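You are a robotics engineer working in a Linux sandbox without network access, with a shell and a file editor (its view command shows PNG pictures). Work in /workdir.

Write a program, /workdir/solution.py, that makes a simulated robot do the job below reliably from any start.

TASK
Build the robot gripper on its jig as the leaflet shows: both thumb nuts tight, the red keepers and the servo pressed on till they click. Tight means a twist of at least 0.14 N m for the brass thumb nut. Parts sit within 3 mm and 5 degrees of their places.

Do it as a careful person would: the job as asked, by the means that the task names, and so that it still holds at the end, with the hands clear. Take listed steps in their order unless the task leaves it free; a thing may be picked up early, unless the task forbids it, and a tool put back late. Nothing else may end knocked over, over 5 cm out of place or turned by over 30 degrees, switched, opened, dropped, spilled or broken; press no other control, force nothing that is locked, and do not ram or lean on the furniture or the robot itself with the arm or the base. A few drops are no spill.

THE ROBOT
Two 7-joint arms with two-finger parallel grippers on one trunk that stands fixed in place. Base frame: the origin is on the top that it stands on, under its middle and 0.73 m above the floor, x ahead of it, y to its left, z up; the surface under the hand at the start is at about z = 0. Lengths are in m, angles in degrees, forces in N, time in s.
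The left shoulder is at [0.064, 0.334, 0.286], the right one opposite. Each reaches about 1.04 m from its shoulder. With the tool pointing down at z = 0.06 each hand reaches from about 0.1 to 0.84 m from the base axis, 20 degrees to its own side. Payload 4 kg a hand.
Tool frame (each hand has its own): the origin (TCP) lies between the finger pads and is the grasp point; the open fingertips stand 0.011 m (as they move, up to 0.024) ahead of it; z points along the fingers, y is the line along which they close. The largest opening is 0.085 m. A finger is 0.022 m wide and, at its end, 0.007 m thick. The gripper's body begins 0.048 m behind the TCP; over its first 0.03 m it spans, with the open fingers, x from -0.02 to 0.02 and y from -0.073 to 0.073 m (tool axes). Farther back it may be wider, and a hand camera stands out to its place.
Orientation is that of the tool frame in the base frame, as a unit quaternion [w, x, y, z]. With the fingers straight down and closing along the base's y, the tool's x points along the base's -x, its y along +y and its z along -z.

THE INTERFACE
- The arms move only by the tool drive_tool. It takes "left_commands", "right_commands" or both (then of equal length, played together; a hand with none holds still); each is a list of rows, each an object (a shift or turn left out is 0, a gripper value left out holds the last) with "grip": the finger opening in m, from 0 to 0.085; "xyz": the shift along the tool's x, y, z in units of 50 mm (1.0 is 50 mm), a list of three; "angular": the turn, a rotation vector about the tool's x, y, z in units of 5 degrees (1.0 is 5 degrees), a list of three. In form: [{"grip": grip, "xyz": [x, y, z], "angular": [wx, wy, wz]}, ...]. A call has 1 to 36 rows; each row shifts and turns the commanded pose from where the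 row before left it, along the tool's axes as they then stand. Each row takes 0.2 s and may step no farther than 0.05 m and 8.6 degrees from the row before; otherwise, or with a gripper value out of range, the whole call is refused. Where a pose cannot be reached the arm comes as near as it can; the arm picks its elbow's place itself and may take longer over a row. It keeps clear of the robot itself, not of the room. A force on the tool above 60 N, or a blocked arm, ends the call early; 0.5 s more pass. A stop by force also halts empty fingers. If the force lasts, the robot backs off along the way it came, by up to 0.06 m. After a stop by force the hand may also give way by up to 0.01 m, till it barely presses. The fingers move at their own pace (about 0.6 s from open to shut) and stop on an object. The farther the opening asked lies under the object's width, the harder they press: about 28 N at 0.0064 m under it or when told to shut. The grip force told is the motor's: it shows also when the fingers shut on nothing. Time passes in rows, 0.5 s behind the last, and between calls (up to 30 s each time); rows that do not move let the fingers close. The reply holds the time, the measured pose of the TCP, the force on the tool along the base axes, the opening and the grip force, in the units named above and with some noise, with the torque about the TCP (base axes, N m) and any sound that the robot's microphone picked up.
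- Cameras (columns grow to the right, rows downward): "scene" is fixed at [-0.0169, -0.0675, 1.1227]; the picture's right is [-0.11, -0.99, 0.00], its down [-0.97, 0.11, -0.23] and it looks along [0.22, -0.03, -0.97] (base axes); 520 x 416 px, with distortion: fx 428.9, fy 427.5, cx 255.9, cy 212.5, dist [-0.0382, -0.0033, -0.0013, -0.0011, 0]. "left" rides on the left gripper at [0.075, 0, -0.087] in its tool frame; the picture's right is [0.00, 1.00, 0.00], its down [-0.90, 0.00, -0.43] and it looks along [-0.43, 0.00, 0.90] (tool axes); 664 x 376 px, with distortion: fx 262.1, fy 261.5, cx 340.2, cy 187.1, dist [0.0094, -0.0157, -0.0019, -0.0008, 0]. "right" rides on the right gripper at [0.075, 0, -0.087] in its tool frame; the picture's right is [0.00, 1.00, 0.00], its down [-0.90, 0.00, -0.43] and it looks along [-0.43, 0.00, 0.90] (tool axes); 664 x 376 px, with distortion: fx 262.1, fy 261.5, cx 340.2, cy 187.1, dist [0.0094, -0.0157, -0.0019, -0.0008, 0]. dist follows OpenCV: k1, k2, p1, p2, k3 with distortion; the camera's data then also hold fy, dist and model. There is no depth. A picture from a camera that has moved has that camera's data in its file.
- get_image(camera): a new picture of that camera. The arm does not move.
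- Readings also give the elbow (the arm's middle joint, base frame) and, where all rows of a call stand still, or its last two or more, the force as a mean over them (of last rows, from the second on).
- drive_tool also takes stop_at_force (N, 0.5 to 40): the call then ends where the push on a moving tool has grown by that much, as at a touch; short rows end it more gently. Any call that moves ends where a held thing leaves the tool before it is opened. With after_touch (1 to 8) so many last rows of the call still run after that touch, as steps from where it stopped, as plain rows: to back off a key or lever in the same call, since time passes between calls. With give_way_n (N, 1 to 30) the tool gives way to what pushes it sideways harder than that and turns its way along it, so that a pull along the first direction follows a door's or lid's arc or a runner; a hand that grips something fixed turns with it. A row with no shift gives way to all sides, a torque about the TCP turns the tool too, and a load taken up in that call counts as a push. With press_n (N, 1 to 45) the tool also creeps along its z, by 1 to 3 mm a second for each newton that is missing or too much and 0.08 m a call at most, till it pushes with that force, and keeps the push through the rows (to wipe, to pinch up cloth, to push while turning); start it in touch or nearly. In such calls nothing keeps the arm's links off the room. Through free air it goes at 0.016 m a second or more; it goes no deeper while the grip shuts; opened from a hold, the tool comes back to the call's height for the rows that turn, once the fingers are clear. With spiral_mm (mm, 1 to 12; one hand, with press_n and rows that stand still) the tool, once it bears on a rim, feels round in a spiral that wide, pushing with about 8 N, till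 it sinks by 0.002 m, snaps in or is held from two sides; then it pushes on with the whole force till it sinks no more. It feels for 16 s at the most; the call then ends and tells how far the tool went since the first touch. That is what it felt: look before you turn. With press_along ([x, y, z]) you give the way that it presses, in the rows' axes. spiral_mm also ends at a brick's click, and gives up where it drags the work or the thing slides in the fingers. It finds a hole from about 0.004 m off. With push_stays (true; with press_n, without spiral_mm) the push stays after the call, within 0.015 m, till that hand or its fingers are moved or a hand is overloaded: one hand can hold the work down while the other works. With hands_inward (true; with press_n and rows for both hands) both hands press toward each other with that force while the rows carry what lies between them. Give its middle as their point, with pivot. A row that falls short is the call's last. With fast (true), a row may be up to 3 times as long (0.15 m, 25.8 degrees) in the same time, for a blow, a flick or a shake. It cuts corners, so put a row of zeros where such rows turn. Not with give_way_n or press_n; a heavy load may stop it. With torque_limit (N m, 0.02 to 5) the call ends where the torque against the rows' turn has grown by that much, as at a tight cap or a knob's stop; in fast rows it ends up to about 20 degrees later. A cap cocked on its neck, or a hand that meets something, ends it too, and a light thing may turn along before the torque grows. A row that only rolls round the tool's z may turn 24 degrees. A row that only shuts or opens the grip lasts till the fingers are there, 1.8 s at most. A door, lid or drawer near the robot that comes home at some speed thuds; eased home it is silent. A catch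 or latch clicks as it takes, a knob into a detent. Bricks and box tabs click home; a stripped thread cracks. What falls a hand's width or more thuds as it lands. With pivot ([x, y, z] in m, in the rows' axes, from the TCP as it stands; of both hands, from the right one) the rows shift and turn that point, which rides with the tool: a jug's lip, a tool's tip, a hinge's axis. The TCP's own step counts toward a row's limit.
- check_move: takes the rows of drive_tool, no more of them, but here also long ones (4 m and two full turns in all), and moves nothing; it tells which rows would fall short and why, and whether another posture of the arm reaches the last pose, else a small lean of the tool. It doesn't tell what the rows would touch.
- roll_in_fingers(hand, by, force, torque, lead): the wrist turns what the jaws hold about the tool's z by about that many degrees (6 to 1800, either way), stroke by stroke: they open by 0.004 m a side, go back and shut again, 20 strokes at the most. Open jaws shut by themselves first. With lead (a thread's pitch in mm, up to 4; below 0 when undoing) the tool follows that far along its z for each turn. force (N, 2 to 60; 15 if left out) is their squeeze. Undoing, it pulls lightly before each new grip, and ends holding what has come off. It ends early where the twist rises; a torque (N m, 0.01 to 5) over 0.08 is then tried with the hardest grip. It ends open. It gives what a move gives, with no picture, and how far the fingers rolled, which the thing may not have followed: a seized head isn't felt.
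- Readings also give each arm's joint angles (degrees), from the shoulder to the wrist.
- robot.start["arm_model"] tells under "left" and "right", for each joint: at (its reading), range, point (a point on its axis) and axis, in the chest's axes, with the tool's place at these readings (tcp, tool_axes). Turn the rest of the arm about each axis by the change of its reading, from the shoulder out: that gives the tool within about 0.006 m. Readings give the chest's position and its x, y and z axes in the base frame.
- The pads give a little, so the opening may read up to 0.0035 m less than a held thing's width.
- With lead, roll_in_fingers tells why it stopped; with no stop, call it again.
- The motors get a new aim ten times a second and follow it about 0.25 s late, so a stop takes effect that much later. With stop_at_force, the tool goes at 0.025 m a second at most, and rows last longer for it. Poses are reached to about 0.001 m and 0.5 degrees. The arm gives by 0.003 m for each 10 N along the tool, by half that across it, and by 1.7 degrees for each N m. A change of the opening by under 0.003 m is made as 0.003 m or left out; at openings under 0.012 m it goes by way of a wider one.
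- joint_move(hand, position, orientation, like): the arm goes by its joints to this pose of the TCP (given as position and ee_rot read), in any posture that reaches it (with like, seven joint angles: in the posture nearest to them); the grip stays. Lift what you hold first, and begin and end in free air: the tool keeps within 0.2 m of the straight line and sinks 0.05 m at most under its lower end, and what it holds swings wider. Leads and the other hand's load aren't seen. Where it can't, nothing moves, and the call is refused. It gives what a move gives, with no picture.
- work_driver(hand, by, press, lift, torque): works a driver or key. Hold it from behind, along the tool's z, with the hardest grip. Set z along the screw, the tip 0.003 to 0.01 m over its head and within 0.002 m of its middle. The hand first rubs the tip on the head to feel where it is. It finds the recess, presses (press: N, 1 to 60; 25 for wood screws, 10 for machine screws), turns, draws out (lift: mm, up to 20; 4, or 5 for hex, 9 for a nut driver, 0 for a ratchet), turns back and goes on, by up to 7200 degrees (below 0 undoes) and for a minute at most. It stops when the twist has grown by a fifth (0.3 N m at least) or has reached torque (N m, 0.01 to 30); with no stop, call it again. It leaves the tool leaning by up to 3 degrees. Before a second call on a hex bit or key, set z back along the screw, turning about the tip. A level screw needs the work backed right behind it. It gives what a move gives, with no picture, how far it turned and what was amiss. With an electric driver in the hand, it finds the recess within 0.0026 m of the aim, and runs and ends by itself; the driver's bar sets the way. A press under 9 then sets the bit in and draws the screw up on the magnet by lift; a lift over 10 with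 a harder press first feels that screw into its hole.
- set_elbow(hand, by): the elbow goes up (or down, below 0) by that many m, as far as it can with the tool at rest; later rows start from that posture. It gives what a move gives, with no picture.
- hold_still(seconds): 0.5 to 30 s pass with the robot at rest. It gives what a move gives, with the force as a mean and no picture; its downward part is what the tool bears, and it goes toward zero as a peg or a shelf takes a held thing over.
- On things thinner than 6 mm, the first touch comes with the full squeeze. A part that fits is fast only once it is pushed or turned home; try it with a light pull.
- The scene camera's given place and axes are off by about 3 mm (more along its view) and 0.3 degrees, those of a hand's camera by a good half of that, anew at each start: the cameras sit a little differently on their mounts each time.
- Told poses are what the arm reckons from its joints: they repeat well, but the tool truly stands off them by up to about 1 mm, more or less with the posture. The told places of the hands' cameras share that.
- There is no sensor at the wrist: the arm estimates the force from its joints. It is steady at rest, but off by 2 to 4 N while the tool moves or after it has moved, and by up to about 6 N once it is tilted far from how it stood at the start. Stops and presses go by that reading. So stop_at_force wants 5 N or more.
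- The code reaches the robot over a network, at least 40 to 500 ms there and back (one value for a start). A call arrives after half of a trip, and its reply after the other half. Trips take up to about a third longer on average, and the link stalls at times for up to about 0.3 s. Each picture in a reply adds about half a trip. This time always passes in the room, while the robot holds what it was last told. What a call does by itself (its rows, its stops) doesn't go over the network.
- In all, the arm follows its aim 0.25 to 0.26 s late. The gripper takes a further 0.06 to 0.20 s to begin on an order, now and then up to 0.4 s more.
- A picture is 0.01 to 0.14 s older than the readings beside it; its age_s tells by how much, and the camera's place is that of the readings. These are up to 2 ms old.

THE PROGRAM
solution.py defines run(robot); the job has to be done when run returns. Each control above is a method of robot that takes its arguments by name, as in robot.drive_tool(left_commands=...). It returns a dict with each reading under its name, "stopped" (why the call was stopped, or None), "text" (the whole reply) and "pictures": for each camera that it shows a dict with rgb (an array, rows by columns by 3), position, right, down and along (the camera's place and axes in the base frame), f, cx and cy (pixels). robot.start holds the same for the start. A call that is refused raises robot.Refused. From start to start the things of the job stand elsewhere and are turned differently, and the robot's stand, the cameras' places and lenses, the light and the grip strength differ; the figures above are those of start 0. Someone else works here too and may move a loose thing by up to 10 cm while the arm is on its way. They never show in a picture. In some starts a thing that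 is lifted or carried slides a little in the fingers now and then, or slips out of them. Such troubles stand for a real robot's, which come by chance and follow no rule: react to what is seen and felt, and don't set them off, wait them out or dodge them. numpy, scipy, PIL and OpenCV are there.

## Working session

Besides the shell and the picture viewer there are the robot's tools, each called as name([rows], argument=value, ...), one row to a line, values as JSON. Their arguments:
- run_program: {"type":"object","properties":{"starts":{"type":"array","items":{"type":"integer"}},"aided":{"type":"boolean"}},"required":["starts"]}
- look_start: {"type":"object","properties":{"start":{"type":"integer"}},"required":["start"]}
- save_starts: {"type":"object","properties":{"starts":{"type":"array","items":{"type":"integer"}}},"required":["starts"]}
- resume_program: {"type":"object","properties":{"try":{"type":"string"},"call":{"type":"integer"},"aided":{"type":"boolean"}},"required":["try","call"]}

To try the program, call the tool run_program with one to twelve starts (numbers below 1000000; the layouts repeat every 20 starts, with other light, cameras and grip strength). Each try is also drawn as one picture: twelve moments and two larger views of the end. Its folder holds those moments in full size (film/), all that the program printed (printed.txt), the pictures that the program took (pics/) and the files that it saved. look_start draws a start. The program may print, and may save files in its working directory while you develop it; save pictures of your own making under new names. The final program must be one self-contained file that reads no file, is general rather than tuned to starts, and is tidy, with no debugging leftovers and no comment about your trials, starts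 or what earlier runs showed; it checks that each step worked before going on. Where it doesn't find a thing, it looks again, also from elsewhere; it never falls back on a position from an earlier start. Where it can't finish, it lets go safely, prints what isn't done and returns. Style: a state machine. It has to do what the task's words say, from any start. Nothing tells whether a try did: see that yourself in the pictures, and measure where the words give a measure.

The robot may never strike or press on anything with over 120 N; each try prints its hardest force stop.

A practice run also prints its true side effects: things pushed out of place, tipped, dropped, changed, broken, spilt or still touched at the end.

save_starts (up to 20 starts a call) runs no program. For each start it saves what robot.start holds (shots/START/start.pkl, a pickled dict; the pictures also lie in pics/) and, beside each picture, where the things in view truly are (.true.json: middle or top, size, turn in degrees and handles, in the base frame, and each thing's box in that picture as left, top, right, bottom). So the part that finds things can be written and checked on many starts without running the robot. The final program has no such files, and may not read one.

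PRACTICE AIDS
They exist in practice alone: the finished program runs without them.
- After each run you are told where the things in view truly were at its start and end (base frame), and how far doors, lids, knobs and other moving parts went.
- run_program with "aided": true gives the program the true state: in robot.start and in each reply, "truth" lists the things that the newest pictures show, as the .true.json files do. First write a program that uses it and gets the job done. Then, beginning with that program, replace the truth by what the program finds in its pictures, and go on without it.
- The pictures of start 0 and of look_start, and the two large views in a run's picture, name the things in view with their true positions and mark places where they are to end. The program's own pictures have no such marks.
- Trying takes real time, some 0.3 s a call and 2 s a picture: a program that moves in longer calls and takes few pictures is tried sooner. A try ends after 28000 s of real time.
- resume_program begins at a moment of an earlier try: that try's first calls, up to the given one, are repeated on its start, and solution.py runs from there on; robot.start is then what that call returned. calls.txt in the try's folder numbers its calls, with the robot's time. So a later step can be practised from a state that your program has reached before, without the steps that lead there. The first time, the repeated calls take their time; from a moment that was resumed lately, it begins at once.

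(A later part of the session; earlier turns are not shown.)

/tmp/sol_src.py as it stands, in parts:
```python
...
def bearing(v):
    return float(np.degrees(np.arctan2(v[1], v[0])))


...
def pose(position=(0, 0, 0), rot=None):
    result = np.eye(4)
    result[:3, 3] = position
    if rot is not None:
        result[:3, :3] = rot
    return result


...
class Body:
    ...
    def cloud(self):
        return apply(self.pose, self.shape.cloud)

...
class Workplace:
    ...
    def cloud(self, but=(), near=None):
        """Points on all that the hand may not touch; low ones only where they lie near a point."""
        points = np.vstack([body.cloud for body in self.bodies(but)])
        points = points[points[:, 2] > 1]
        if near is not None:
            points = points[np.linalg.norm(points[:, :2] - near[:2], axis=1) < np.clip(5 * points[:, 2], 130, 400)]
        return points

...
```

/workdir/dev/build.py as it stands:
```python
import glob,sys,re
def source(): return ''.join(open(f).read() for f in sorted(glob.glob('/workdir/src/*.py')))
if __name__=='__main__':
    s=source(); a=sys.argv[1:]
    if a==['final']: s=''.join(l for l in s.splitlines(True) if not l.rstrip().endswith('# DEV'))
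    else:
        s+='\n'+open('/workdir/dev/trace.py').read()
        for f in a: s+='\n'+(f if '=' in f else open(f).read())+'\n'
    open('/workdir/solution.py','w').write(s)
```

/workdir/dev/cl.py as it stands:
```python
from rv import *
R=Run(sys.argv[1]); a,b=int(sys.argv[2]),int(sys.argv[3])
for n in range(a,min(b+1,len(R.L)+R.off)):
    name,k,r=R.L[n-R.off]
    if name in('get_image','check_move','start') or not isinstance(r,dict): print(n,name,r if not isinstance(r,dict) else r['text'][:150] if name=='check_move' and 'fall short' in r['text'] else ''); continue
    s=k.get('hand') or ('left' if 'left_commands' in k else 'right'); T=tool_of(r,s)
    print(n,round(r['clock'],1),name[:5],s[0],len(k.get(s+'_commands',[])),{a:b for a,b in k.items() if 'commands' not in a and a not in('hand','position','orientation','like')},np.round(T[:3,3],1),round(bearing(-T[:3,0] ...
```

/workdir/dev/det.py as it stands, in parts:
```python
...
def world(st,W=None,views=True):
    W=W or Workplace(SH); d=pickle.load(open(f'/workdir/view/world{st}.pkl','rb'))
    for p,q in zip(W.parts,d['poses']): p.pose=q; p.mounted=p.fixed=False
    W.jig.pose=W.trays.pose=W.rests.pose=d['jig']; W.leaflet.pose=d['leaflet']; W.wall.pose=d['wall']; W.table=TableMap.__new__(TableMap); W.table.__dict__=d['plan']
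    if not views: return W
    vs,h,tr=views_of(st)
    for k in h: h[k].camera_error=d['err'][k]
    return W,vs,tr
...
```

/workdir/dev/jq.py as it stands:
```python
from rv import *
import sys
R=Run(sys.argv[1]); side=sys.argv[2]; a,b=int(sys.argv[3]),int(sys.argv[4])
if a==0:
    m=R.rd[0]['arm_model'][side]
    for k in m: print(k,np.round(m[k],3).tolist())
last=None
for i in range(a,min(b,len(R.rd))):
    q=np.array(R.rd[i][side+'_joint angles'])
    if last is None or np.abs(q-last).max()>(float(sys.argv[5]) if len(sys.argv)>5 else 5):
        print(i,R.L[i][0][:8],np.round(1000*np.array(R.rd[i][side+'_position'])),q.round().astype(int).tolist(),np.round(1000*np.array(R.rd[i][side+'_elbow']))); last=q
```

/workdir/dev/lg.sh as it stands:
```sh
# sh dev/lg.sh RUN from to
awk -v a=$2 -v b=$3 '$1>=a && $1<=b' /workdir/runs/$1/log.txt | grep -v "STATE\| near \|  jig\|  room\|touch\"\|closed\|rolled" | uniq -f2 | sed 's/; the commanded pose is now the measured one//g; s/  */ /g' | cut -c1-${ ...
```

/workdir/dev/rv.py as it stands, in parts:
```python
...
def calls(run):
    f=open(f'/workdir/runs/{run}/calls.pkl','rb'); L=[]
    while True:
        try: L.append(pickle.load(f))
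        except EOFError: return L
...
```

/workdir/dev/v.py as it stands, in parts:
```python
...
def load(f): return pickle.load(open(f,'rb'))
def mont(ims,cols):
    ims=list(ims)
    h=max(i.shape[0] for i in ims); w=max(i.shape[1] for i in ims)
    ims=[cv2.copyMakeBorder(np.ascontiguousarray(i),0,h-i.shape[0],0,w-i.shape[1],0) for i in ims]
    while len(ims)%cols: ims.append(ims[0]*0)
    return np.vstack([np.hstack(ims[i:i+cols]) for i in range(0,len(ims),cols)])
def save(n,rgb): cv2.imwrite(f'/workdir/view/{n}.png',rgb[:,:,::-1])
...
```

```bash
cd /workdir; grep -h "! check_move" runs/018_*/log.txt | sed 's/.*(row [0-9]*: //; s/; short.*//' | sort | uniq -c | sort -rn | head; for r in runs/018_*; do echo $r $(grep -c "CANNOT FOLLOW" $r/log.txt) $(grep -c TROUBLE $r/log.txt) $(tail -1 $r/log.txt | cut -c1-30); done; cat dev/xarm.py | head -80
```

```text
    338 joint 1 at its end (1 is at the shoulder)
    109 joint 6, 7 at its end (1 is at the shoulder)
     93 joint 7 at its end (1 is at the shoulder)
      4 joint 1, 7 at its end (1 is at the shoulder)
      3 the arm would meet the robot's body
runs/018_start20 2 6 756 1592s END cpu 243.99
runs/018_start21 0 2 638 1322s END cpu 189.59
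runs/018_start23 0 0 561 1202s END cpu 137.62
runs/018_start26 0 1 558 1190s END cpu 138.86
runs/018_start28 0 0 476 1185s END cpu 109.95
runs/018_start30 296 30 1551 2124s END cpu 407.21
runs/018_start31 0 0 495 1220s END cpu 111.80
runs/018_start32 0 0 506 1156s END cpu 114.31
runs/018_start33 0 0 518 1170s END cpu 146.99
runs/018_start34 0 0 501 1119s END cpu 131.06
runs/018_start35 0 0 690 1589s END cpu 249.36
runs/018_start37 188 30 792 1086s END cpu 167.69

import pickle, time
UPPER_ARM, FOREARM, WRIST_TO_TCP = 421.0, 314.0, 309.5
class Arm:
    def __init__(self, robot, side, state):
        self.robot, self.side, self.state = robot, side, state
        m = robot.start['arm_model'][side]
        self.shoulder = 1000*(np.array(robot.start['chest position'])+[m['point'][0][0],m['point'][0][1],m['point'][1][2]])
    def read(self,k): return self.state[f'{self.side}_{k}']
    @property
    def tool(self):
        w,x,y,z=self.read('ee_rot')
        return pose(1000*np.array(self.read('position')),Rotation.from_quat([x,y,z,w]).as_matrix())
    def elbow_for(self,wrist):
        span=wrist-self.shoulder; d=np.clip(np.linalg.norm(span),150,UPPER_ARM+FOREARM-1); a=unit(span)
        along=(UPPER_ARM**2-FOREARM**2+d*d)/(2*d)
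        return self.shoulder+a*along+unit(Z-a*a[2])*np.sqrt(max(UPPER_ARM**2-along**2,0))
    def hinge(self,p,z):
        wrist=p-WRIST_TO_TCP*z
        return unit(np.cross(wrist-self.elbow_for(wrist),z))
    def roll_for(self,T):
        n=self.hinge(T[:3,3],T[:3,2]); y=-T[:3,1]
        return np.degrees(np.arctan2(np.cross(n,y)@T[:3,2],n@y))
    def with_roll(self,p,z,roll):
        y=-turn(z,roll)@self.hinge(p,z)
        return pose(p,np.column_stack([np.cross(y,z),y,z]))
    def arc(self,A,B):
        r0=self.roll_for(A); now=self.read('joint angles')[6]*(1 if self.side=='left' else -1); r0=now+wrap(r0-now)
        r1=self.roll_for(B)
        a,b=A[:3,3]-self.shoulder,B[:3,3]-self.shoulder
        ra,rb=np.hypot(*a[:2]),np.hypot(*b[:2]); ha,hb=bearing(a),bearing(b)
        n=int(max(np.linalg.norm([rb-ra,np.radians(hb-ha)*max(ra,rb),b[2]-a[2]])/48,(abs(r1-r0-(hb-ha))+angle(A[:3,2],B[:3,2]))/17))+1
        out=[]
        for s in np.arange(1,n+1)/n:
            p=self.shoulder+turn(Z,ha+s*(hb-ha))@[ra+s*(rb-ra),0,a[2]+s*(b[2]-a[2])]
            out.append(self.with_roll(p,unit(A[:3,2]*(1-s)+B[:3,2]*s),r0+s*(r1-r0)))
        return out
    def follow(self,path,grip=None,step=49,settle=1,**k):
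        rows=[];cur=self.tool; fast=False
        for T in path:
            d,a=gap(cur,T); n=int(max(d/step,a/(8.4 if k else 20)))+1; A=cur
            for i in range(1,n+1):
                N=blend(A,T,i/n); D=inverse(cur)@N; v=turn_vector(D[:3,:3]); fast|=np.linalg.norm(v)>8.5
                rows.append({'xyz':(D[:3,3]/50).tolist(),'angular':(v/5).tolist()}); cur=N
        rows+=[{} for _ in range(settle)]
        if grip is not None: rows[0]['grip']=grip/1000
        if fast: k['fast']=True
        for i in range(0,len(rows),36):
            r=self.robot.drive_tool(**{self.side+'_commands':rows[i:i+36]},**k); self.state.update(r)
            if r['stopped']: print('STOP',r['stopped']); break
        print(self.side,'t',r['clock'],np.round(cur[:3,3]),'err',np.round(self.tool[:3,3]-cur[:3,3],1),round(gap(self.tool,cur)[1],2),self.read('joint angles'),round(self.roll_for(cur)),self.read('force'))
        return r
    def travel(self,T,height=140,**k):
        A=self.tool; A1=shifted(A,Z*max(0,height-A[2,3])); B1=shifted(T,Z*max(0,height-T[2,3]))
        return self.follow(([A1] if A[2,3]<height else [])+self.arc(A1,B1)+([T] if T[2,3]<height else []),**k)
    def shot(self,name):
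        r=self.robot.get_image(camera=self.side)
        d=dict(r['pictures'][self.side]); d['truth']=r.get('truth'); d['name']=name; d['side']=self.side; d['tool']=self.tool
        d['last']={k:v for k,v in self.state.items() if k not in('pictures','truth')}
        pickle.dump(d,open(f'{name}.pkl','wb'))
        return d
CAMP=np.array([75,0,-87.]); CAMR=np.array([[0,1,0],[-0.9026,0,-0.4305],[-0.4305,0,0.9026]]).T
def eye(target,yaw,tilt,dist,ray=(0,-0.3,1),minz=45):
    R=turn(Z,yaw)@turn(Y,-tilt)@tool_down(0)
    while True:
        p=np.array(target)-R@CAMR@unit(ray)*dist-R@CAMP
        if p[2]-15>minz: return pose(p,R)
        dist+=3
def park(a):
    s=1 if a.side=='left' else -1
    p=a.shoulder*[1,1,0]+turn(Z,s*55)@[360,0,260]
    a.travel(a.with_roll(p,-Z,np.clip(a.roll_for(a.tool),-140,140)))
```

```bash
cd /workdir/dev; sed -i 's/for k in m: print(k,np.round(m\[k\],3).tolist())/print({k:v for k,v in m.items() if k not in ("range","point","axis")})/' jq.py; python3 - 018_start30 right 0 345 < jq.py;  python3 - <<'E'
from env import *
import glob
for f in sorted(glob.glob('/workdir/shots/*/start.pkl'),key=lambda f:int(f.split('/')[-2])):
    d=load(f); print(f.split('/')[-2],[np.round(d[s+'_joint angles']).astype(int).tolist() for s in('left','right')], np.round(1000*np.array(d['right_position'])), np.round(1000*np.array(d['right_elbow'])))
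from rv import *
for r in sorted(glob.glob('/workdir/runs/018_*')):
    d=pickle.load(open(r+'/calls.pkl','rb'))[2]
    print(r[-2:],[np.round(d[s+'_joint angles']).astype(int).tolist() for s in('left','right')], np.round(1000*np.array(d['right_position'])), np.round(1000*np.array(d['right_elbow'])))
E
```

```text
{'at': [112.77, -40.58, 76.63, 103.18, 39.17, 88.41, 138.57], 'slides': [False, False, False, False, False, False, False], 'tcp': [0.4057, -0.3616, 0.0097], 'tool_axes': [[-1.0, 0.0007, 0.0006], [0.0007, 1.0, 0.0021], [-0.0006, 0.0021, -1.0]]}
0 start [ 406. -362.  296.] [113, -41, 77, 103, 39, 88, 139] [ 173. -574.  609.]
2 drive_to [ 306. -588.  269.] [98, -10, 142, 105, 6, 67, -55] [  86. -399.  700.]
3 drive_to [ 240. -642.  262.] [92, -11, 151, 105, 6, 66, -133] [  80. -404.  700.]
30 drive_to [ 340. -245.  233.] [125, -34, 79, 120, 35, 71, 29] [ 200. -510.  639.]
34 drive_to [ 340. -496.  234.] [90, -52, 72, 115, 49, 88, 60] [  71. -659.  549.]
37 drive_to [ 340. -594.  234.] [90, -23, 120, 105, 22, 64, -67] [  74. -487.  676.]
40 drive_to [ 339. -346.  234.] [102, 0, 110, 121, -1, 59, -82] [  72. -318.  707.]
43 drive_to [339. -94. 234.] [169, -21, 117, 108, 21, 64, -150] [ 204. -342.  681.]
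46 set_elbo [340. -95. 234.] [173, -18, 124, 108, 17, 62, -146] [ 187. -329.  687.]
58 drive_to [ 240. -642.  259.] [91, -11, 150, 106, 6, 65, -133] [  79. -405.  700.]
302 drive_to [ 292. -258.  105.] [142, -39, 109, 132, 41, 52, -64] [ 272. -477.  619.]
305 drive_to [ 289. -193.   85.] [158, -41, 116, 130, 43, 48, -74] [ 318. -416.  607.]
310 drive_to [ 289. -193.   25.] [165, -48, 127, 133, 56, 38, -82] [ 362. -393.  573.]
315 drive_to [ 377. -376.   47.] [130, -51, 120, 121, 54, 56, -46] [ 282. -567.  554.]
321 drive_to [ 388. -378.   81.] [128, -49, 115, 118, 49, 61, -40] [ 264. -568.  567.]
324 drive_to [ 434. -376.  106.] [139, -32, 137, 117, 33, 43, -112] [ 237. -464.  643.]
327 drive_to [ 368. -377.   86.] [136, -28, 139, 130, 35, 33, -114] [ 213. -453.  658.]
330 drive_to [ 371. -376.   27.] [148, -36, 153, 132, 48, 21, -125] [ 277. -447.  628.]
335 set_elbo [ 371. -377.   40.] [150, -33, 157, 132, 35, 21, -112] [ 263. -429.  641.]
341 drive_to [ 371. -377.  111.] [136, -24, 140, 128, 26, 36, -105] [ 190. -434.  673.]
343 drive_to [ 473. -350.   52.] [152, -40, 148, 113, 33, 36, -114] [ 303. -442.  611.]
0 [[47, 22, -1, 72, 0, 86, 132], [2, 15, 40, 93, -10, 76, -141]] [ 412. -521.  304.] [ 172. -333.  691.]
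1 [[41, 21, -4, 90, 2, 69, 134], [3, 22, 40, 89, -14, 74, -142]] [ 462. -512.  279.] [ 221. -329.  675.]
2 [[37, 51, -16, 27, 12, 103, 136], [-16, 16, 25, 88, -7, 77, -138]] [ 406. -568.  308.] [ 173. -369.  689.]
3 [[51, 38, 9, 59, -6, 84, 137], [15, 7, 42, 99, -5, 76, -152]] [ 388. -460.  318.] [ 116. -322.  703.]
4 [[18, 23, -22, 79, 9, 79, 140], [33, 25, 71, 86, -24, 86, -142]] [ 472. -423.  330.] [ 219. -237.  664.]
5 [[31, 41, -8, 46, 5, 93, 143], [-7, 29, 38, 78, -18, 79, -136]] [ 489. -574.  281.] [ 265. -362.  652.]
6 [[-28, 25, -58, 82, 21, 84, 150], [-14, 33, -50, 85, 26, 74, 141]] [ 507. -196.  249.] [ 275. -391.  642.]
7 [[41, 48, 4, 34, -3, 98, 141], [24, 22, 58, 103, -20, 67, -140]] [ 433. -453.  239.] [ 209. -274.  675.]
8 [[46, 21, -1, 74, 0, 86, 133], [20, 20, 56, 89, -17, 80, -143]] [ 454. -468.  312.] [ 204. -285.  679.]
9 [[-32, 30, -61, 95, 28, 72, 145], [-2, 18, -38, 84, 11, 82, 143]] [ 435. -148.  333.] [ 190. -340.  686.]
10 [[23, 29, -20, 81, 10, 72, 136], [29, 17, 52, 97, -14, 73, -154]] [ 446. -403.  283.] [ 174. -276.  687.]
11 [[12, 35, -30, 63, 17, 86, 141], [17, 32, 52, 82, -26, 78, -144]] [ 533. -448.  261.] [ 281. -272.  639.]
12 [[20, 38, -22, 58, 13, 86, 141], [3, 18, 39, 91, -12, 75, -142]] [ 438. -513.  290.] [ 196. -331.  684.]
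13 [[25, 14, -19, 86, 4, 81, 136], [11, 31, 49, 83, -23, 77, -141]] [ 519. -481.  261.] [ 277. -294.  645.]
14 [[48, 23, 2, 86, -1, 71, 134], [-22, 26, 25, 74, -11, 82, -134]] [ 451. -626.  311.] [ 231. -406.  663.]
15 [[14, 24, -27, 82, 11, 77, 139], [122, -30, 75, 98, 29, 90, 131]] [ 380. -260.  347.] [ 176. -500.  653.]
16 [[26, 42, -20, 51, 13, 88, 138], [36, 29, 70, 84, -27, 86, -147]] [ 500. -380.  317.] [ 233. -214.  652.]
17 [[36, 50, -16, 32, 12, 98, 135], [1, 11, 33, 90, -6, 80, -148]] [ 406. -496.  336.] [ 142. -335.  699.]
18 [[42, 24, -7, 84, 3, 73, 130], [-12, 27, 30, 79, -14, 77, -137]] [ 478. -581.  280.] [ 248. -378.  659.]
19 [[28, 41, -16, 51, 10, 89, 140], [57, 31, 87, 106, -32, 74, -142]] [ 431. -332.  246.] [ 190. -149.  643.]
20 [[51, 37, 10, 55, -6, 88, 137], [3, 26, 42, 83, -18, 78, -140]] [ 488. -518.  282.] [ 249. -327.  662.]
21 [[26, 40, -18, 49, 11, 92, 141], [30, 25, 61, 98, -24, 71, -143]] [ 466. -420.  251.] [ 225. -246.  664.]
23 [[39, 28, -18, 78, 9, 75, 122], [12, 10, 43, 91, -7, 82, -148]] [ 400. -483.  347.] [ 133. -322.  700.]
26 [[-35, 29, -83, 95, 29, 82, 129], [-11, 21, -46, 97, 16, 69, 141]] [ 425. -175.  259.] [ 201. -366.  681.]
28 [[18, 43, -24, 57, 17, 83, 142], [14, 19, 53, 84, -15, 84, -142]] [ 446. -492.  341.] [ 197. -303.  683.]
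30 [[18, 22, -22, 76, 8, 83, 141], [113, -41, 77, 103, 39, 88, 139]] [ 406. -362.  296.] [ 173. -574.  609.]
31 [[23, 38, -18, 58, 11, 85, 142], [28, 20, 56, 94, -17, 76, -149]] [ 457. -418.  291.] [ 192. -269.  681.]
32 [[45, 25, -4, 86, 2, 70, 131], [30, 28, 65, 85, -26, 83, -145]] [ 501. -410.  303.] [ 243. -234.  653.]
33 [[28, 30, -16, 79, 8, 72, 136], [36, 21, 71, 89, -20, 84, -144]] [ 449. -423.  335.] [ 191. -245.  677.]
34 [[44, 23, -4, 86, 2, 71, 132], [-2, 19, 38, 86, -12, 79, -139]] [ 440. -540.  311.] [ 202. -342.  682.]
35 [[13, 24, -29, 82, 12, 76, 138], [-46, 44, -89, 100, 44, 82, 130]] [ 449. -305.  247.] [ 249. -546.  593.]
37 [[34, 24, -19, 84, 8, 72, 126], [-23, 13, 19, 86, -4, 82, -138]] [ 385. -577.  339.] [ 150. -374.  695.]
```

```bash
cd /workdir; grep -n "TROUBLE" runs/018_start37/log.txt | cut -c1-160 | head -12; sh dev/lg.sh 018_start37 0 330 200 | grep -v "CANNOT\|inspect\|short \|held" | tail -50
```

```text
49:99 189s TROUBLE stopped in row 24 (left hand): the held thing left the tool; the commanded pose is now the measured one
112:181 315s TROUBLE stopped in row 8 (left hand): the held thing left the tool; the commanded pose is now the measured one
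232:328 591s TROUBLE the arm finds no way there
300:400 704s TROUBLE the arm finds no way there
304:404 715s TROUBLE stopped in row 8 (right hand): the held thing left the tool; the commanded pose is now the measured one
329:432 748s TROUBLE the arm finds no way there
359:454 774s TROUBLE there is no place to look from
381:473 795s TROUBLE the arm finds no way there
411:496 821s TROUBLE there is no place to look from
435:509 831s TROUBLE there is no place to look from
458:520 838s TROUBLE there is no place to look from
481:531 845s TROUBLE there is no place to look from
63 129s part cover plate ([560.8 379.6 7.8] tilt 0.00) score 0.73 (true-est [0.2 0.4 0.2] tilt 0)
63 129s plan palm plate left mount cost 1.39 w 56.00 68.00 hold [0. 0. 1.2] [ 0. 0. -1.] at [382. 234. 33.] roll -21 to [320. -41. 29.] 35
69 136s part palm plate ([381.7 235.4 33. ] tilt 0.00) score 0.78 (true-est [-0.7 0.6 -0. ] tilt 0)
69 136s plan palm plate left mount cost 0.54 w 56.00 68.00 hold [0. 0. 1.2] [ 0. 0. -1.] at [382. 235. 33.] roll -21 to [320. -41. 29.] 35
86 164s plan blue-dot finger left mount cost 3.42 w 18.38 30.38 hold [43. 1.2 1.8] [ 0. 0. -1.] at [294. 394. 32.] roll 146 to [ 276. -132. 34.] 6
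92 172s part blue-dot finger ([294.6 391. 20.3] tilt 8.29) score 0.76 (true-est [ 0.4 -0. 1.7] tilt 8)
92 172s plan blue-dot finger left mount cost 4.24 w 18.38 30.38 hold [43. 1.2 1.8] [ 0. 0. -1.] at [292. 395. 31.] roll 164 to [ 276. -132. 34.] 6
110 200s part blue-dot finger ([416.4 171.8 18.6] tilt 0.00) score 0.74 (true-est [-0.4 0.2 0.4] tilt 0)
110 200s plan blue-dot finger left move cost 8.64 w 18.38 30.38 hold [43. 1.2 8.9] [-0. -0. -1.] at [414. 174. 37.] roll 78 to [437. 34. 34.] 62
116 209s part blue-dot finger ([416.1 172.1 18.6] tilt 0.00) score 0.74 (true-est [-0.1 -0.1 0.4] tilt 0)
116 209s plan blue-dot finger left move cost 8.34 w 18.38 30.38 hold [43. 1.2 8.9] [-0. -0. -1.] at [414. 174. 37.] roll 78 to [437. 34. 34.] 62
130 236s part blue-dot finger ([440.2 32. 14.6] tilt 0.00) score 0.77 (true-est [-0.2 1. 0.4] tilt 0)
130 236s plan blue-dot finger left mount cost 0.55 w 18.38 30.38 hold [43. 1.2 1.2] [ 0. 0. -1.] at [438. 34. 26.] roll 62 to [ 276. -132. 34.] 6
136 241s part blue-dot finger ([440.3 32.4 14.6] tilt 0.00) score 0.70 (true-est [-0.3 0.6 0.4] tilt 0)
136 241s plan blue-dot finger left mount cost 0.51 w 18.38 30.38 hold [43. 1.2 1.2] [ 0. 0. -1.] at [438. 34. 26.] roll 62 to [ 276. -132. 34.] 6
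152 267s plan yellow-dot finger left mount cost 2.62 w 18.33 30.33 hold [43. -1.2 4.9] [ 0. 0. -1.] at [519. 228. 29.] roll -83 to [ 363. -132. 37.] 52
158 276s part yellow-dot finger ([522. 228.3 14.6] tilt 0.00) score 0.77 (true-est [0. 0.7 0.4] tilt 0)
158 276s plan yellow-dot finger left mount cost 1.05 w 18.33 30.33 hold [43. -1.2 4.9] [ 0. 0. -1.] at [519. 228. 29.] roll -83 to [ 363. -132. 37.] 52
161 284s GRASP FAILED (1.43 0.36)
162 286s plan yellow-dot finger left mount cost 2.86 w 18.33 30.33 hold [43. -1.2 4.9] [ 0. 0. -1.] at [519. 228. 29.] roll 97 to [ 363. -132. 37.] -128
168 296s part yellow-dot finger ([598.2 229.2 14.6] tilt 0.00) score 0.79 (true-est [-0.2 0.8 0.4] tilt 0)
168 296s plan yellow-dot finger left mount cost 1.79 w 18.33 30.33 hold [43. -1.2 1.2] [ 0. 0. -1.] at [595. 229. 26.] roll 101 to [ 363. -132. 34.] -128
174 302s part yellow-dot finger ([598.2 229.4 14.6] tilt 0.00) score 0.77 (true-est [-0.2 0.6 0.4] tilt 0)
174 302s plan yellow-dot finger left mount cost 1.67 w 18.33 30.33 hold [43. -1.2 1.2] [ 0. 0. -1.] at [595. 229. 26.] roll 101 to [ 363. -132. 34.] -128
192 328s part yellow-dot finger ([540.8 236. 14.6] tilt 0.00) score 0.75 (true-est [0.2 1. 0.4] tilt 0)
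192 328s plan yellow-dot finger left mount cost 2.17 w 18.33 30.33 hold [43. -1.2 1.2] [ 0. 0. -1.] at [538. 236. 26.] roll 112 to [ 363. -132. 34.] -128
198 334s part yellow-dot finger ([541. 236.8 14.6] tilt 0.00) score 0.78 (true-est [0. 0.2 0.4] tilt 0)
198 334s plan yellow-dot finger left mount cost 1.74 w 18.33 30.33 hold [43. -1.2 1.2] [ 0. 0. -1.] at [538. 237. 26.] roll 112 to [ 363. -132. 34.] -128
215 365s plan orange link right move cost 11.97 w 60.50 72.50 hold [0. 6.4 2.6] [ 0. 0.17 -0.98] at [ 300. -403. 25.] roll -8 to [ 293. -580. 21.] -29
223 392s part orange link ([ 302. -403.2 8.5] tilt 0.00) score 0.76 (true-est [2. 0.2 0.5] tilt 0)
223 392s plan orange link right move cost 10.37 w 60.50 72.50 hold [-0. 6.4 2.7] [-0. 0.17 -0.98] at [ 299. -403. 25.] roll -8 to [ 293. -580. 22.] -29
240 426s part orange link ([ 319.4 -580.1 4.5] tilt 0.00) score 0.74 (true-est [2.6 1.1 0.5] tilt 0)
240 426s plan orange link right mount cost 0.99 w 12.50 24.50 hold [0. 0. 1.2] [ 0. 0. -1.] at [ 319. -580. 26.] roll 46 to [ 291. -105. 46.] 9
246 434s part orange link ([ 321.1 -578.3 4.5] tilt 0.00) score 0.82 (true-est [ 0.9 -0.7 0.5] tilt 0)
246 434s plan orange link right mount cost 0.41 w 12.50 24.50 hold [0. 0. 1.2] [ 0. 0. -1.] at [ 321. -578. 26.] roll 47 to [ 291. -105. 46.] 9
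266 470s plan orange link right move cost 43.44 w 60.50 72.50 hold [-0. 3.3 10.8] [-0. 1. 0.09] at [ 248. -390. 27.] roll -1 to [ 267. -580. 22.] -38
272 481s part orange link ([ 248.8 -390.3 10.2] tilt 90.00) score 0.72 (true-est [ 2.2 1.3 -0.2] tilt 90)
272 481s plan orange link right move cost 42.08 w 60.50 72.50 hold [-0. 1.4 11.4] [-0. 0.94 0.34] at [ 248. -390. 27.] roll -2 to [ 260. -580. 23.] -22
286 508s part orange link ([ 260. -580.3 6.3] tilt 90.00) score 0.76 (true-est [ 3. 1.3 -0.3] tilt 90)
286 508s plan orange link right move cost 23.14 w 60.50 72.50 hold [-0. -3.4 -0.5] [-0. 0.77 -0.64] at [ 253. -580. 24.] roll -17 to [ 326. -641. 23.] 136
292 521s part orange link ([ 263.8 -578.6 6.3] tilt 90.00) score 0.84 (true-est [-0.8 -0.4 -0.3] tilt 90)
292 521s plan orange link right move cost 20.57 w 60.50 72.50 hold [ 0. -4.8 0.8] [ 0. 0.5 -0.87] at [ 251. -579. 20.] roll 155 to [ 270. -580. 22.] -25
295 534s part orange link ([ 259.5 -579.8 6.2] tilt 90.00) score 0.78 (true-est [ 3.5 0.8 -0.2] tilt 90)
295 534s plan orange link right move cost 24.27 w 60.50 72.50 hold [-0. -3.4 -0.5] [-0. 0.77 -0.64] at [ 252. -580. 24.] roll -17 to [ 326. -641. 23.] 136
311 569s part orange link ([ 319.5 -651.1 4.5] tilt 0.00) score 0.88 (true-est [ 0.5 -0.9 0.5] tilt 0)
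311 569s plan orange link right mount cost 1.71 w 12.50 24.50 hold [0. 0. 1.2] [ 0. 0. -1.] at [ 320. -651. 26.] roll -21 to [ 348. -105. 46.] -107
317 577s part orange link ([ 317.3 -652.4 4.5] tilt 0.00) score 0.80 (true-est [2.7 0.4 0.5] tilt 0)
317 577s plan orange link right mount cost 0.72 w 12.50 24.50 hold [0. 0. 1.2] [ 0. 0. -1.] at [ 317. -652. 26.] roll -21 to [ 348. -105. 46.] -107
324 591s ! set_elbow {'right hand out of reach, approached as far as the arm can': 'row 1'}
328 591s TROUBLE the arm finds no way there
```

```bash
cd /workdir/dev; python3 - 018_start37 right 200 470 12 < jq.py; python3 - 018_start37 321 329 < cl.py | cut -c1-400
```

```text
200 drive_to [ 242. -642.  261.] [-50, 10, 11, 104, -2, 66, -128] [ 104. -391.  700.]
219 drive_to [ 312. -468.  104.] [-46, 26, -29, 123, 22, 45, 1] [ 183. -467.  664.]
225 drive_to [ 299. -403.   25.] [-29, 36, -20, 133, 32, 27, -19] [ 270. -455.  628.]
230 drive_to [ 297. -582.   51.] [-64, 36, -26, 120, 29, 36, 16] [ 161. -554.  627.]
242 drive_to [ 256. -580.  106.] [-57, 21, -6, 126, 4, 33, -42] [ 137. -457.  679.]
248 drive_to [ 321. -578.   25.] [-47, 36, -4, 123, 7, 22, -53] [ 225. -514.  627.]
253 drive_to [ 289. -103.   78.] [18, 30, -36, 126, 34, 33, -44] [ 262. -272.  650.]
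268 drive_to [ 284. -327.  101.] [-26, 30, -33, 125, 15, 51, -25] [ 243. -426.  653.]
274 drive_to [ 249. -390.   27.] [-31, 39, -23, 133, 28, 34, -23] [ 280. -471.  616.]
279 drive_to [ 260. -580.   47.] [-56, 40, -22, 116, 34, 49, 8] [ 206. -554.  611.]
288 drive_to [ 202. -645.   86.] [-118, 39, -24, 130, -52, 32, -32] [ -68. -557.  616.]
291 drive_to [ 214. -581.   70.] [-127, 44, -36, 142, -68, 16, -14] [-118. -558.  591.]
294 drive_to [ 199. -580.   50.] [-118, 58, -1, 135, -70, 54, -166] [-112. -641.  511.]
297 drive_to [ 214. -580.   70.] [-126, 44, -36, 142, -67, 17, -15] [-117. -559.  592.]
299 drive_to [ 252. -580.   24.] [-133, 73, -62, 142, -66, -20, -18] [-217. -618.  416.]
304 drive_to [ 326. -644.   48.] [-68, 54, -56, 116, -103, -69, 25] [ 180. -646.  537.]
313 drive_to [ 352. -596.  106.] [-87, 63, -85, 112, -114, -77, 130] [  65. -701.  484.]
324 set_elbo [ 317. -652.   41.] [-70, 41, -27, 112, -149, -35, 172] [ 147. -588.  607.]
330 drive_to [ 316. -652.  111.] [-87, 42, -55, 108, -138, -53, 161] [  66. -605.  604.]
332 drive_to [ 381. -567.   51.] [-68, 46, -48, 114, -130, -43, 141] [ 162. -609.  584.]
341 drive_to [ 348. -625.  106.] [-81, 42, -54, 108, -137, -53, 156] [  97. -606.  601.]
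347 drive_to [ 381. -568.   25.] [-67, 48, -45, 115, -126, -41, 137] [ 177. -618.  569.]
352 drive_to [ 348. -105.   75.] [7, 37, -44, 119, -139, -40, 67] [ 310. -306.  623.]
362 drive_to [ 299. -293.  120.] [-44, 66, -106, 137, -118, -82, 176] [ 325. -604.  466.]
365 drive_to [ 365. -292.  101.] [-37, 86, -113, 128, -108, -106, 176] [ 388. -592.  319.]
373 drive_to [282. -78.  76.] [1, 75, -95, 124, -105, -86, 90] [ 464. -332.  403.]
385 drive_to [ 127. -491.  108.] [-133, 84, -113, 138, -126, -87, 48] [-236. -625.  338.]
391 drive_to [ 198. -503.   31.] [-119, 91, -98, 138, -107, -80, 40] [-154. -693.  282.]
396 set_elbo [ 198. -503.   45.] [-110, 44, -52, 137, -144, -28, 88] [ -44. -601.  590.]
402 drive_to [ 198. -503.  111.] [-121, 38, -68, 134, -155, -42, 93] [ -80. -544.  621.]
404 drive_to [ 271. -581.   56.] [-103, 51, -56, 118, -148, -42, 90] [ -18. -643.  556.]
408 drive_to [ 273. -590.  169.] [-100, 32, -70, 117, -144, -57, 102] [  11. -542.  646.]
417 drive_to [ 206. -528.  108.] [-100, 24, -58, 137, -143, -35, 71] [  22. -493.  672.]
420 drive_to [ 263. -563.   88.] [-86, 33, -50, 128, -137, -38, 64] [  68. -552.  643.]
423 drive_to [ 264. -561.   29.] [-75, 39, -36, 131, -124, -27, 52] [ 121. -583.  617.]
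428 set_elbo [ 264. -561.   43.] [-56, 30, -10, 132, -164, -19, 91] [ 173. -510.  649.]
434 drive_to [ 264. -561.  110.] [-72, 22, -30, 127, -161, -35, 88] [ 102. -479.  677.]
436 drive_to [ 372. -572.   54.] [-55, 37, -23, 115, -156, -33, 75] [ 200. -537.  625.]
458 drive_to [ 433. -593.  108.] [-55, 38, -30, 100, -157, -49, 74] [ 202. -540.  621.]
461 drive_to [ 377. -561.   88.] [-57, 33, -30, 114, -155, -39, 72] [ 178. -525.  639.]
469 set_elbo [ 376. -561.   43.] [-48, 37, -17, 116, -159, -30, 76] [ 223. -520.  624.]
321 get_image 
322 587.6 drive r 3 {'stop_at_force': 20} [ 316.7 -651.9   40.2] 149.1 F [-1.0, -0.4, -0.9] M [-0.11, -0.27, -0.06] o 12.5 26.0   
323 check_move right hand would fall short: row 15, 16, 17, 18, 19, 20, 21, 22, 23, 24 (row 15: joint 6, 7 at its end (1 is at the shoulder); short by 0.006 m and 2.
324 591.1 set_e r 0 {'by': 0.3} [ 316.8 -651.6   40.6] 149.3 F [0.6, -0.1, -1.2] M [0.03, -0.02, -0.01] o 12.5 25.6   
325 check_move right hand would fall short: row 15, 16, 17, 18, 19, 20, 21, 22, 23, 24 (row 15: joint 6, 7 at its end (1 is at the shoulder); short by 0.007 m and 2.
326 check_move right hand would fall short: row 15, 16, 17, 18, 19, 20, 21, 22, 23, 24, 25 (row 15: joint 6, 7 at its end (1 is at the shoulder); short by 0.004 m an
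327 check_move right hand would fall short: row 15, 16, 17, 18, 19, 20, 21, 22, 23, 24 (row 15: joint 6, 7 at its end (1 is at the shoulder); short by 0.005 m and 2.
328 check_move right hand would fall short: row 17, 18, 19, 20, 21, 22, 23, 24, 25 (row 17: joint 6, 7 at its end (1 is at the shoulder); short by 0.016 m and 5.0 de
329 594.4 drive r 2 {} [ 316.8 -651.6   40.4] 149.3 F [0.6, -0.2, -1.2] M [0.04, -0.03, -0.01] o 12.5 26.3   
```

```bash
cd /workdir/dev; sed -n 1,75p ../src/e_search.py; python3 - <<'E'
from det import *
import det
for st in range(20):
    W=det.world(st); s=W.table.spots
    print(st, s[:,:2].min(0), s[:,:2].max(0), 'jig',W.jig.pose[:2,3].round(), round(bearing(W.jig.pose[:3,0])), 'leaf', None if W.leaflet.pose is None else W.leaflet.pose[:2,3].round(), W.leaflet.cloud[:,2].max().round())
E
```

```text
# ---------------------------------------------------------------- finding things

class TableMap:
    """A map of where any of the views shows the bare green table."""
    CELL, CORNER, SIZE = 4.0, np.array([-100.0, -1000.0]), (250, 500)

    def __init__(self, views):
        cells = np.mgrid[:self.SIZE[0], :self.SIZE[1]].reshape(2, -1).T
        points = np.insert(self.CORNER + cells * self.CELL, 2, 4, 1)
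        green = np.full(len(points), -1.0)
        for view in views:
            seen = view.shows(points)
            green[seen] = np.maximum(green[seen], view.tint_at(TINTS.index("green"), view.project(points[seen])))
        self.covered = np.where(green < 0, 0, 1 - 2 * green).reshape(self.SIZE).astype(np.float32)
        self.bare = ndimage.binary_opening(self.covered < -0.5, iterations=2)
        self.spots = points[self.bare.ravel()] * [1, 1, 0]

    def cells(self, points):
        cells = np.round((points[..., :2] - self.CORNER) / self.CELL).astype(int)
        return tuple(np.moveaxis(np.clip(cells, 0, np.subtract(self.SIZE, 1)), -1, 0))

    def distances(self, points):
        """How far each cell lies from the nearest of these points, as seen from above."""
        free = np.ones(self.SIZE, bool)
        free[self.cells(points)] = False
        return ndimage.distance_transform_edt(free) * self.CELL

    def drawn(self, outlines, frame, corner, size):
        mask = np.zeros(size, np.uint8)
        for outline in outlines:
            cells = (apply(frame, np.insert(outline, 2, 0, 1))[:, :2] - corner) / self.CELL
            cv2.fillPoly(mask, [np.round(cells[:, ::-1]).astype(np.int32)], 1)
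        return mask

    def locate(self, outlines):
        """The pose at which these outlines cover the table with green all round them."""
        half = int(np.linalg.norm(np.vstack(outlines), axis=1).max() / self.CELL) + 8
        best = (0.0, None)
        for yaw in range(0, 360, 3):
            inside = self.drawn(outlines, flat_pose(0, 0, 0, yaw), -half * self.CELL, (2 * half + 1,) * 2)
            ring = cv2.dilate(inside, np.ones((9, 9))) - inside
            scores = cv2.filter2D(self.covered, -1, inside / inside.sum() - ring / ring.sum(),
                                  borderType=cv2.BORDER_CONSTANT)
            if scores.max() > best[0]:
                x, y = self.CORNER + self.CELL * np.array(np.unravel_index(scores.argmax(), self.SIZE))
                best = (scores.max(), flat_pose(x, y, 0, yaw))
        if best[0] < 1.0:
            return None
        self.covered[self.drawn(outlines, best[1], self.CORNER, self.SIZE) > 0] = 0
        return best[1]


def calibrate(jig, views, others=()):
    """Finds how each camera sits on its mount, such that all views agree on one level jig."""
    hands = list({view.hand.side: view.hand for view in views}.values())
    fits = [Fit(jig.shape, jig.pose, [view], others, (4, 4, 4, 1, 1, 1), most=1500) for view in views]
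    fits = [fit for fit in fits if fit.edges > 0.35 and fit.in_sight > 0.25]
    arm_play = np.diag(np.square([0.4, 0.4, 0.4, 0.1, 0.1, 0.1]))
    weights = [np.linalg.cholesky(np.linalg.inv(np.linalg.inv(fit.certainty) + arm_play)).T for fit in fits]

    def unpack(values):
        errors = [pose(v[:3], turn(v[3:], np.linalg.norm(v[3:]))) for v in values[3:].reshape(-1, 6)]
        return jig.pose @ flat_pose(values[0], values[1], 0, values[2]), errors

    def misfit(values):
        frame, errors = unpack(values)
        terms = [values[:3] / 20, values[3:] / np.tile([3, 3, 3, 0.25, 0.25, 0.25], len(hands))]
        for fit, weight in zip(fits, weights):
            view = fit.views[0]
            seen = view.told @ errors[hands.index(view.hand)] @ inverse(view.eye) @ fit.pose
            terms.append(weight @ np.append(seen[:3, 3] - frame[:3, 3], turn_vector(seen[:3, :3] @ frame[:3, :3].T)))
        return np.concatenate(terms)

models 0.9125137329101562Traceback (most recent call last):
  File "<stdin>", line 4, in <module>
AttributeError: 'tuple' object has no attribute 'table'
```

```bash
cd /workdir/dev; ls ../runs/018_start20 | head -30; ls ../runs/018_start20/film; python3 - <<'E'
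from env import *
ims=[]
for r in ['018_start20','018_start30','018_start37','018_start21','018_start23','018_start26']:
    F=sorted(glob.glob(f'/workdir/runs/{r}/film/*')); im=cv2.imread(F[1])[:,:,::-1]; ims.append(cv2.resize(im,(520,int(520*im.shape[0]/im.shape[1]))))
save('a',mont(ims,3))
E
```

```text
calls.pkl
calls.txt
ck115.pkl
ck135.pkl
ck160.pkl
ck185.pkl
ck210.pkl
ck232.pkl
ck256.pkl
ck277.pkl
ck302.pkl
ck324.pkl
ck349.pkl
ck378.pkl
ck384.pkl
ck41.pkl
ck413.pkl
ck436.pkl
ck479.pkl
ck482.pkl
ck525.pkl
ck528.pkl
ck543.pkl
ck552.pkl
ck559.pkl
ck579.pkl
ck61.pkl
ck617.pkl
ck629.pkl
ck638.pkl
00_0s.png
01_43s.png
02_110s.png
03_162s.png
04_233s.png
05_338s.png
06_476s.png
07_655s.png
08_975s.png
09_1175s.png
10_1372s.png
11_1592s.png
```

View /workdir/view/a.png

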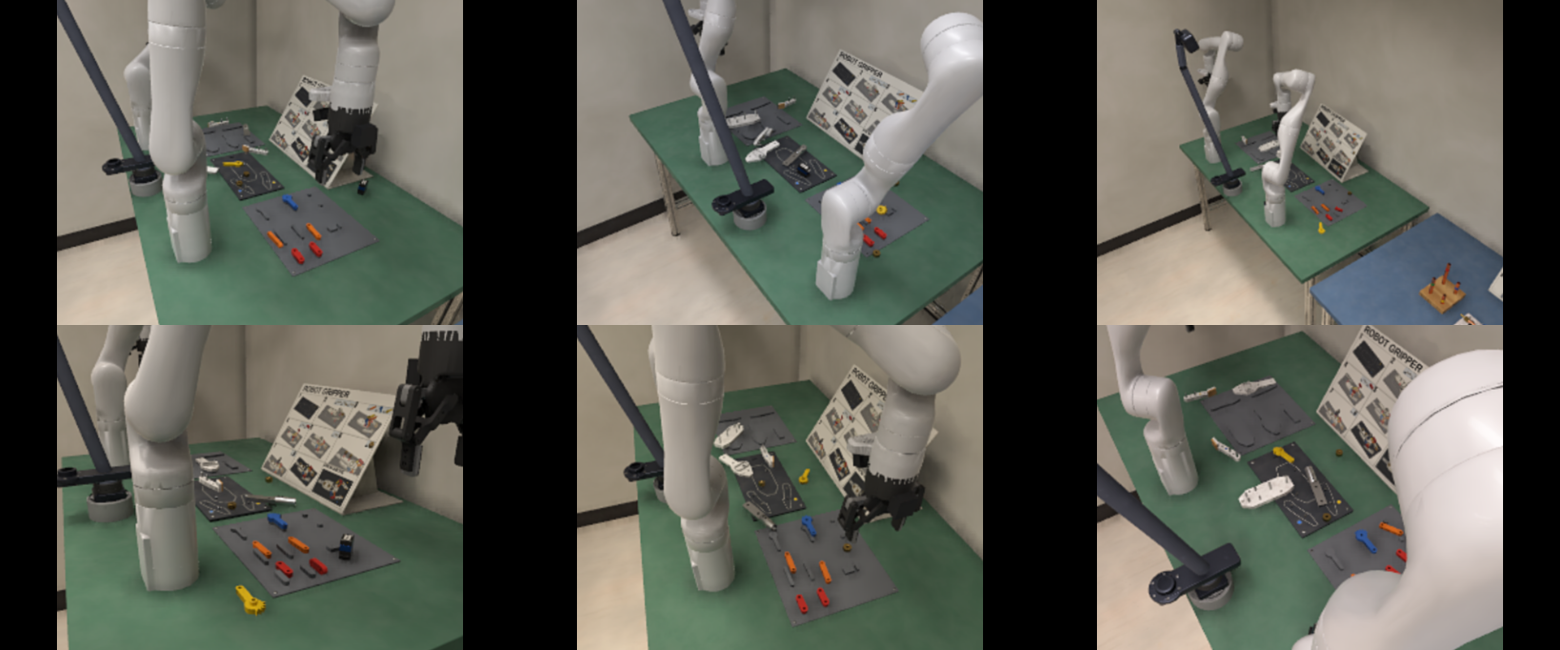

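```bash
cd /workdir/dev; grep -n "def world" -A8 det.py; python3 - <<'E'
from det import *
import det
for st in range(20):
    W=det.world(st)[0]; s=W.table.spots
    print(st, s[:,:2].min(0), s[:,:2].max(0), 'jig',W.jig.pose[:2,3].round(), round(bearing(W.jig.pose[:3,0])), 'leaf', None if W.leaflet.pose is None else W.leaflet.pose[:2,3].round(), W.leaflet.cloud[:,2].max().round())
ims=[load(f'/workdir/shots/{i}/start.pkl')['pictures']['scene']['rgb'] for i in range(20)]
save('b',mont([cv2.resize(i,(390,312)) for i in ims],5))
E
```

```text
23:def world(st,W=None,views=True):
24-    W=W or Workplace(SH); d=pickle.load(open(f'/workdir/view/world{st}.pkl','rb'))
25-    for p,q in zip(W.parts,d['poses']): p.pose=q; p.mounted=p.fixed=False
26-    W.jig.pose=W.trays.pose=W.rests.pose=d['jig']; W.leaflet.pose=d['leaflet']; W.wall.pose=d['wall']; W.table=TableMap.__new__(TableMap); W.table.__dict__=d['plan']
27-    if not views: return W
28-    vs,h,tr=views_of(st)
29-    for k in h: h[k].camera_error=d['err'][k]
30-    return W,vs,tr
31-K={k.name:k for k in KINDS}
models 0.9673819541931152
0 [ -52. -700.] [740. 600.] jig [320. -51.] -90 leaf [526. -50.] 265.0
1 [-100. -652.] [688. 648.] jig [270.  -0.] -90 leaf [481. -27.] 265.0
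2 [ -48. -652.] [740. 652.] jig [321.  -0.] -90 leaf [531.   0.] 265.0
3 [ -96. -700.] [688. 600.] jig [270. -50.] -90 leaf [474. -89.] 265.0
4 [ -48. -604.] [740. 696.] jig [320.  50.] -90 leaf [518. 171.] 265.0
5 [ -52. -604.] [740. 700.] jig [320.  49.] -90 leaf [525.  54.] 265.0
6 [ -48. -516.] [736. 792.] jig [320. 150.] -90 leaf [527. 162.] 265.0
7 [ -52. -652.] [740. 648.] jig [319.  -0.] -90 leaf [518. -52.] 265.0
8 [ -48. -556.] [740. 740.] jig [320. 100.] -90 leaf [523. 199.] 265.0
9 [ -52. -512.] [740. 788.] jig [319. 150.] -90 leaf [514. 182.] 265.0
10 [-100. -508.] [692. 792.] jig [271. 150.] -90 leaf [487. 152.] 265.0
11 [ -48. -556.] [740. 740.] jig [320. 100.] -90 leaf [530. 101.] 265.0
12 [ -52. -648.] [740. 648.] jig [320.  -1.] -90 leaf [530. -13.] 265.0
13 [ -52. -516.] [740. 796.] jig [320. 150.] -90 leaf [523. 164.] 265.0
14 [ -44. -700.] [740. 600.] jig [320. -50.] -90 leaf [531. -51.] 265.0
15 [ -52. -556.] [736. 744.] jig [319. 100.] -90 leaf [525.  46.] 265.0
16 [ -48. -604.] [740. 696.] jig [320.  50.] -90 leaf [524. 120.] 265.0
17 [ -48. -696.] [740. 604.] jig [320. -51.] -90 leaf [525. -76.] 265.0
18 [ -44. -696.] [740. 604.] jig [320. -50.] -90 leaf [517. -29.] 265.0
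19 [-100. -556.] [688. 740.] jig [270. 100.] -90 leaf [473.  47.] 265.0
```

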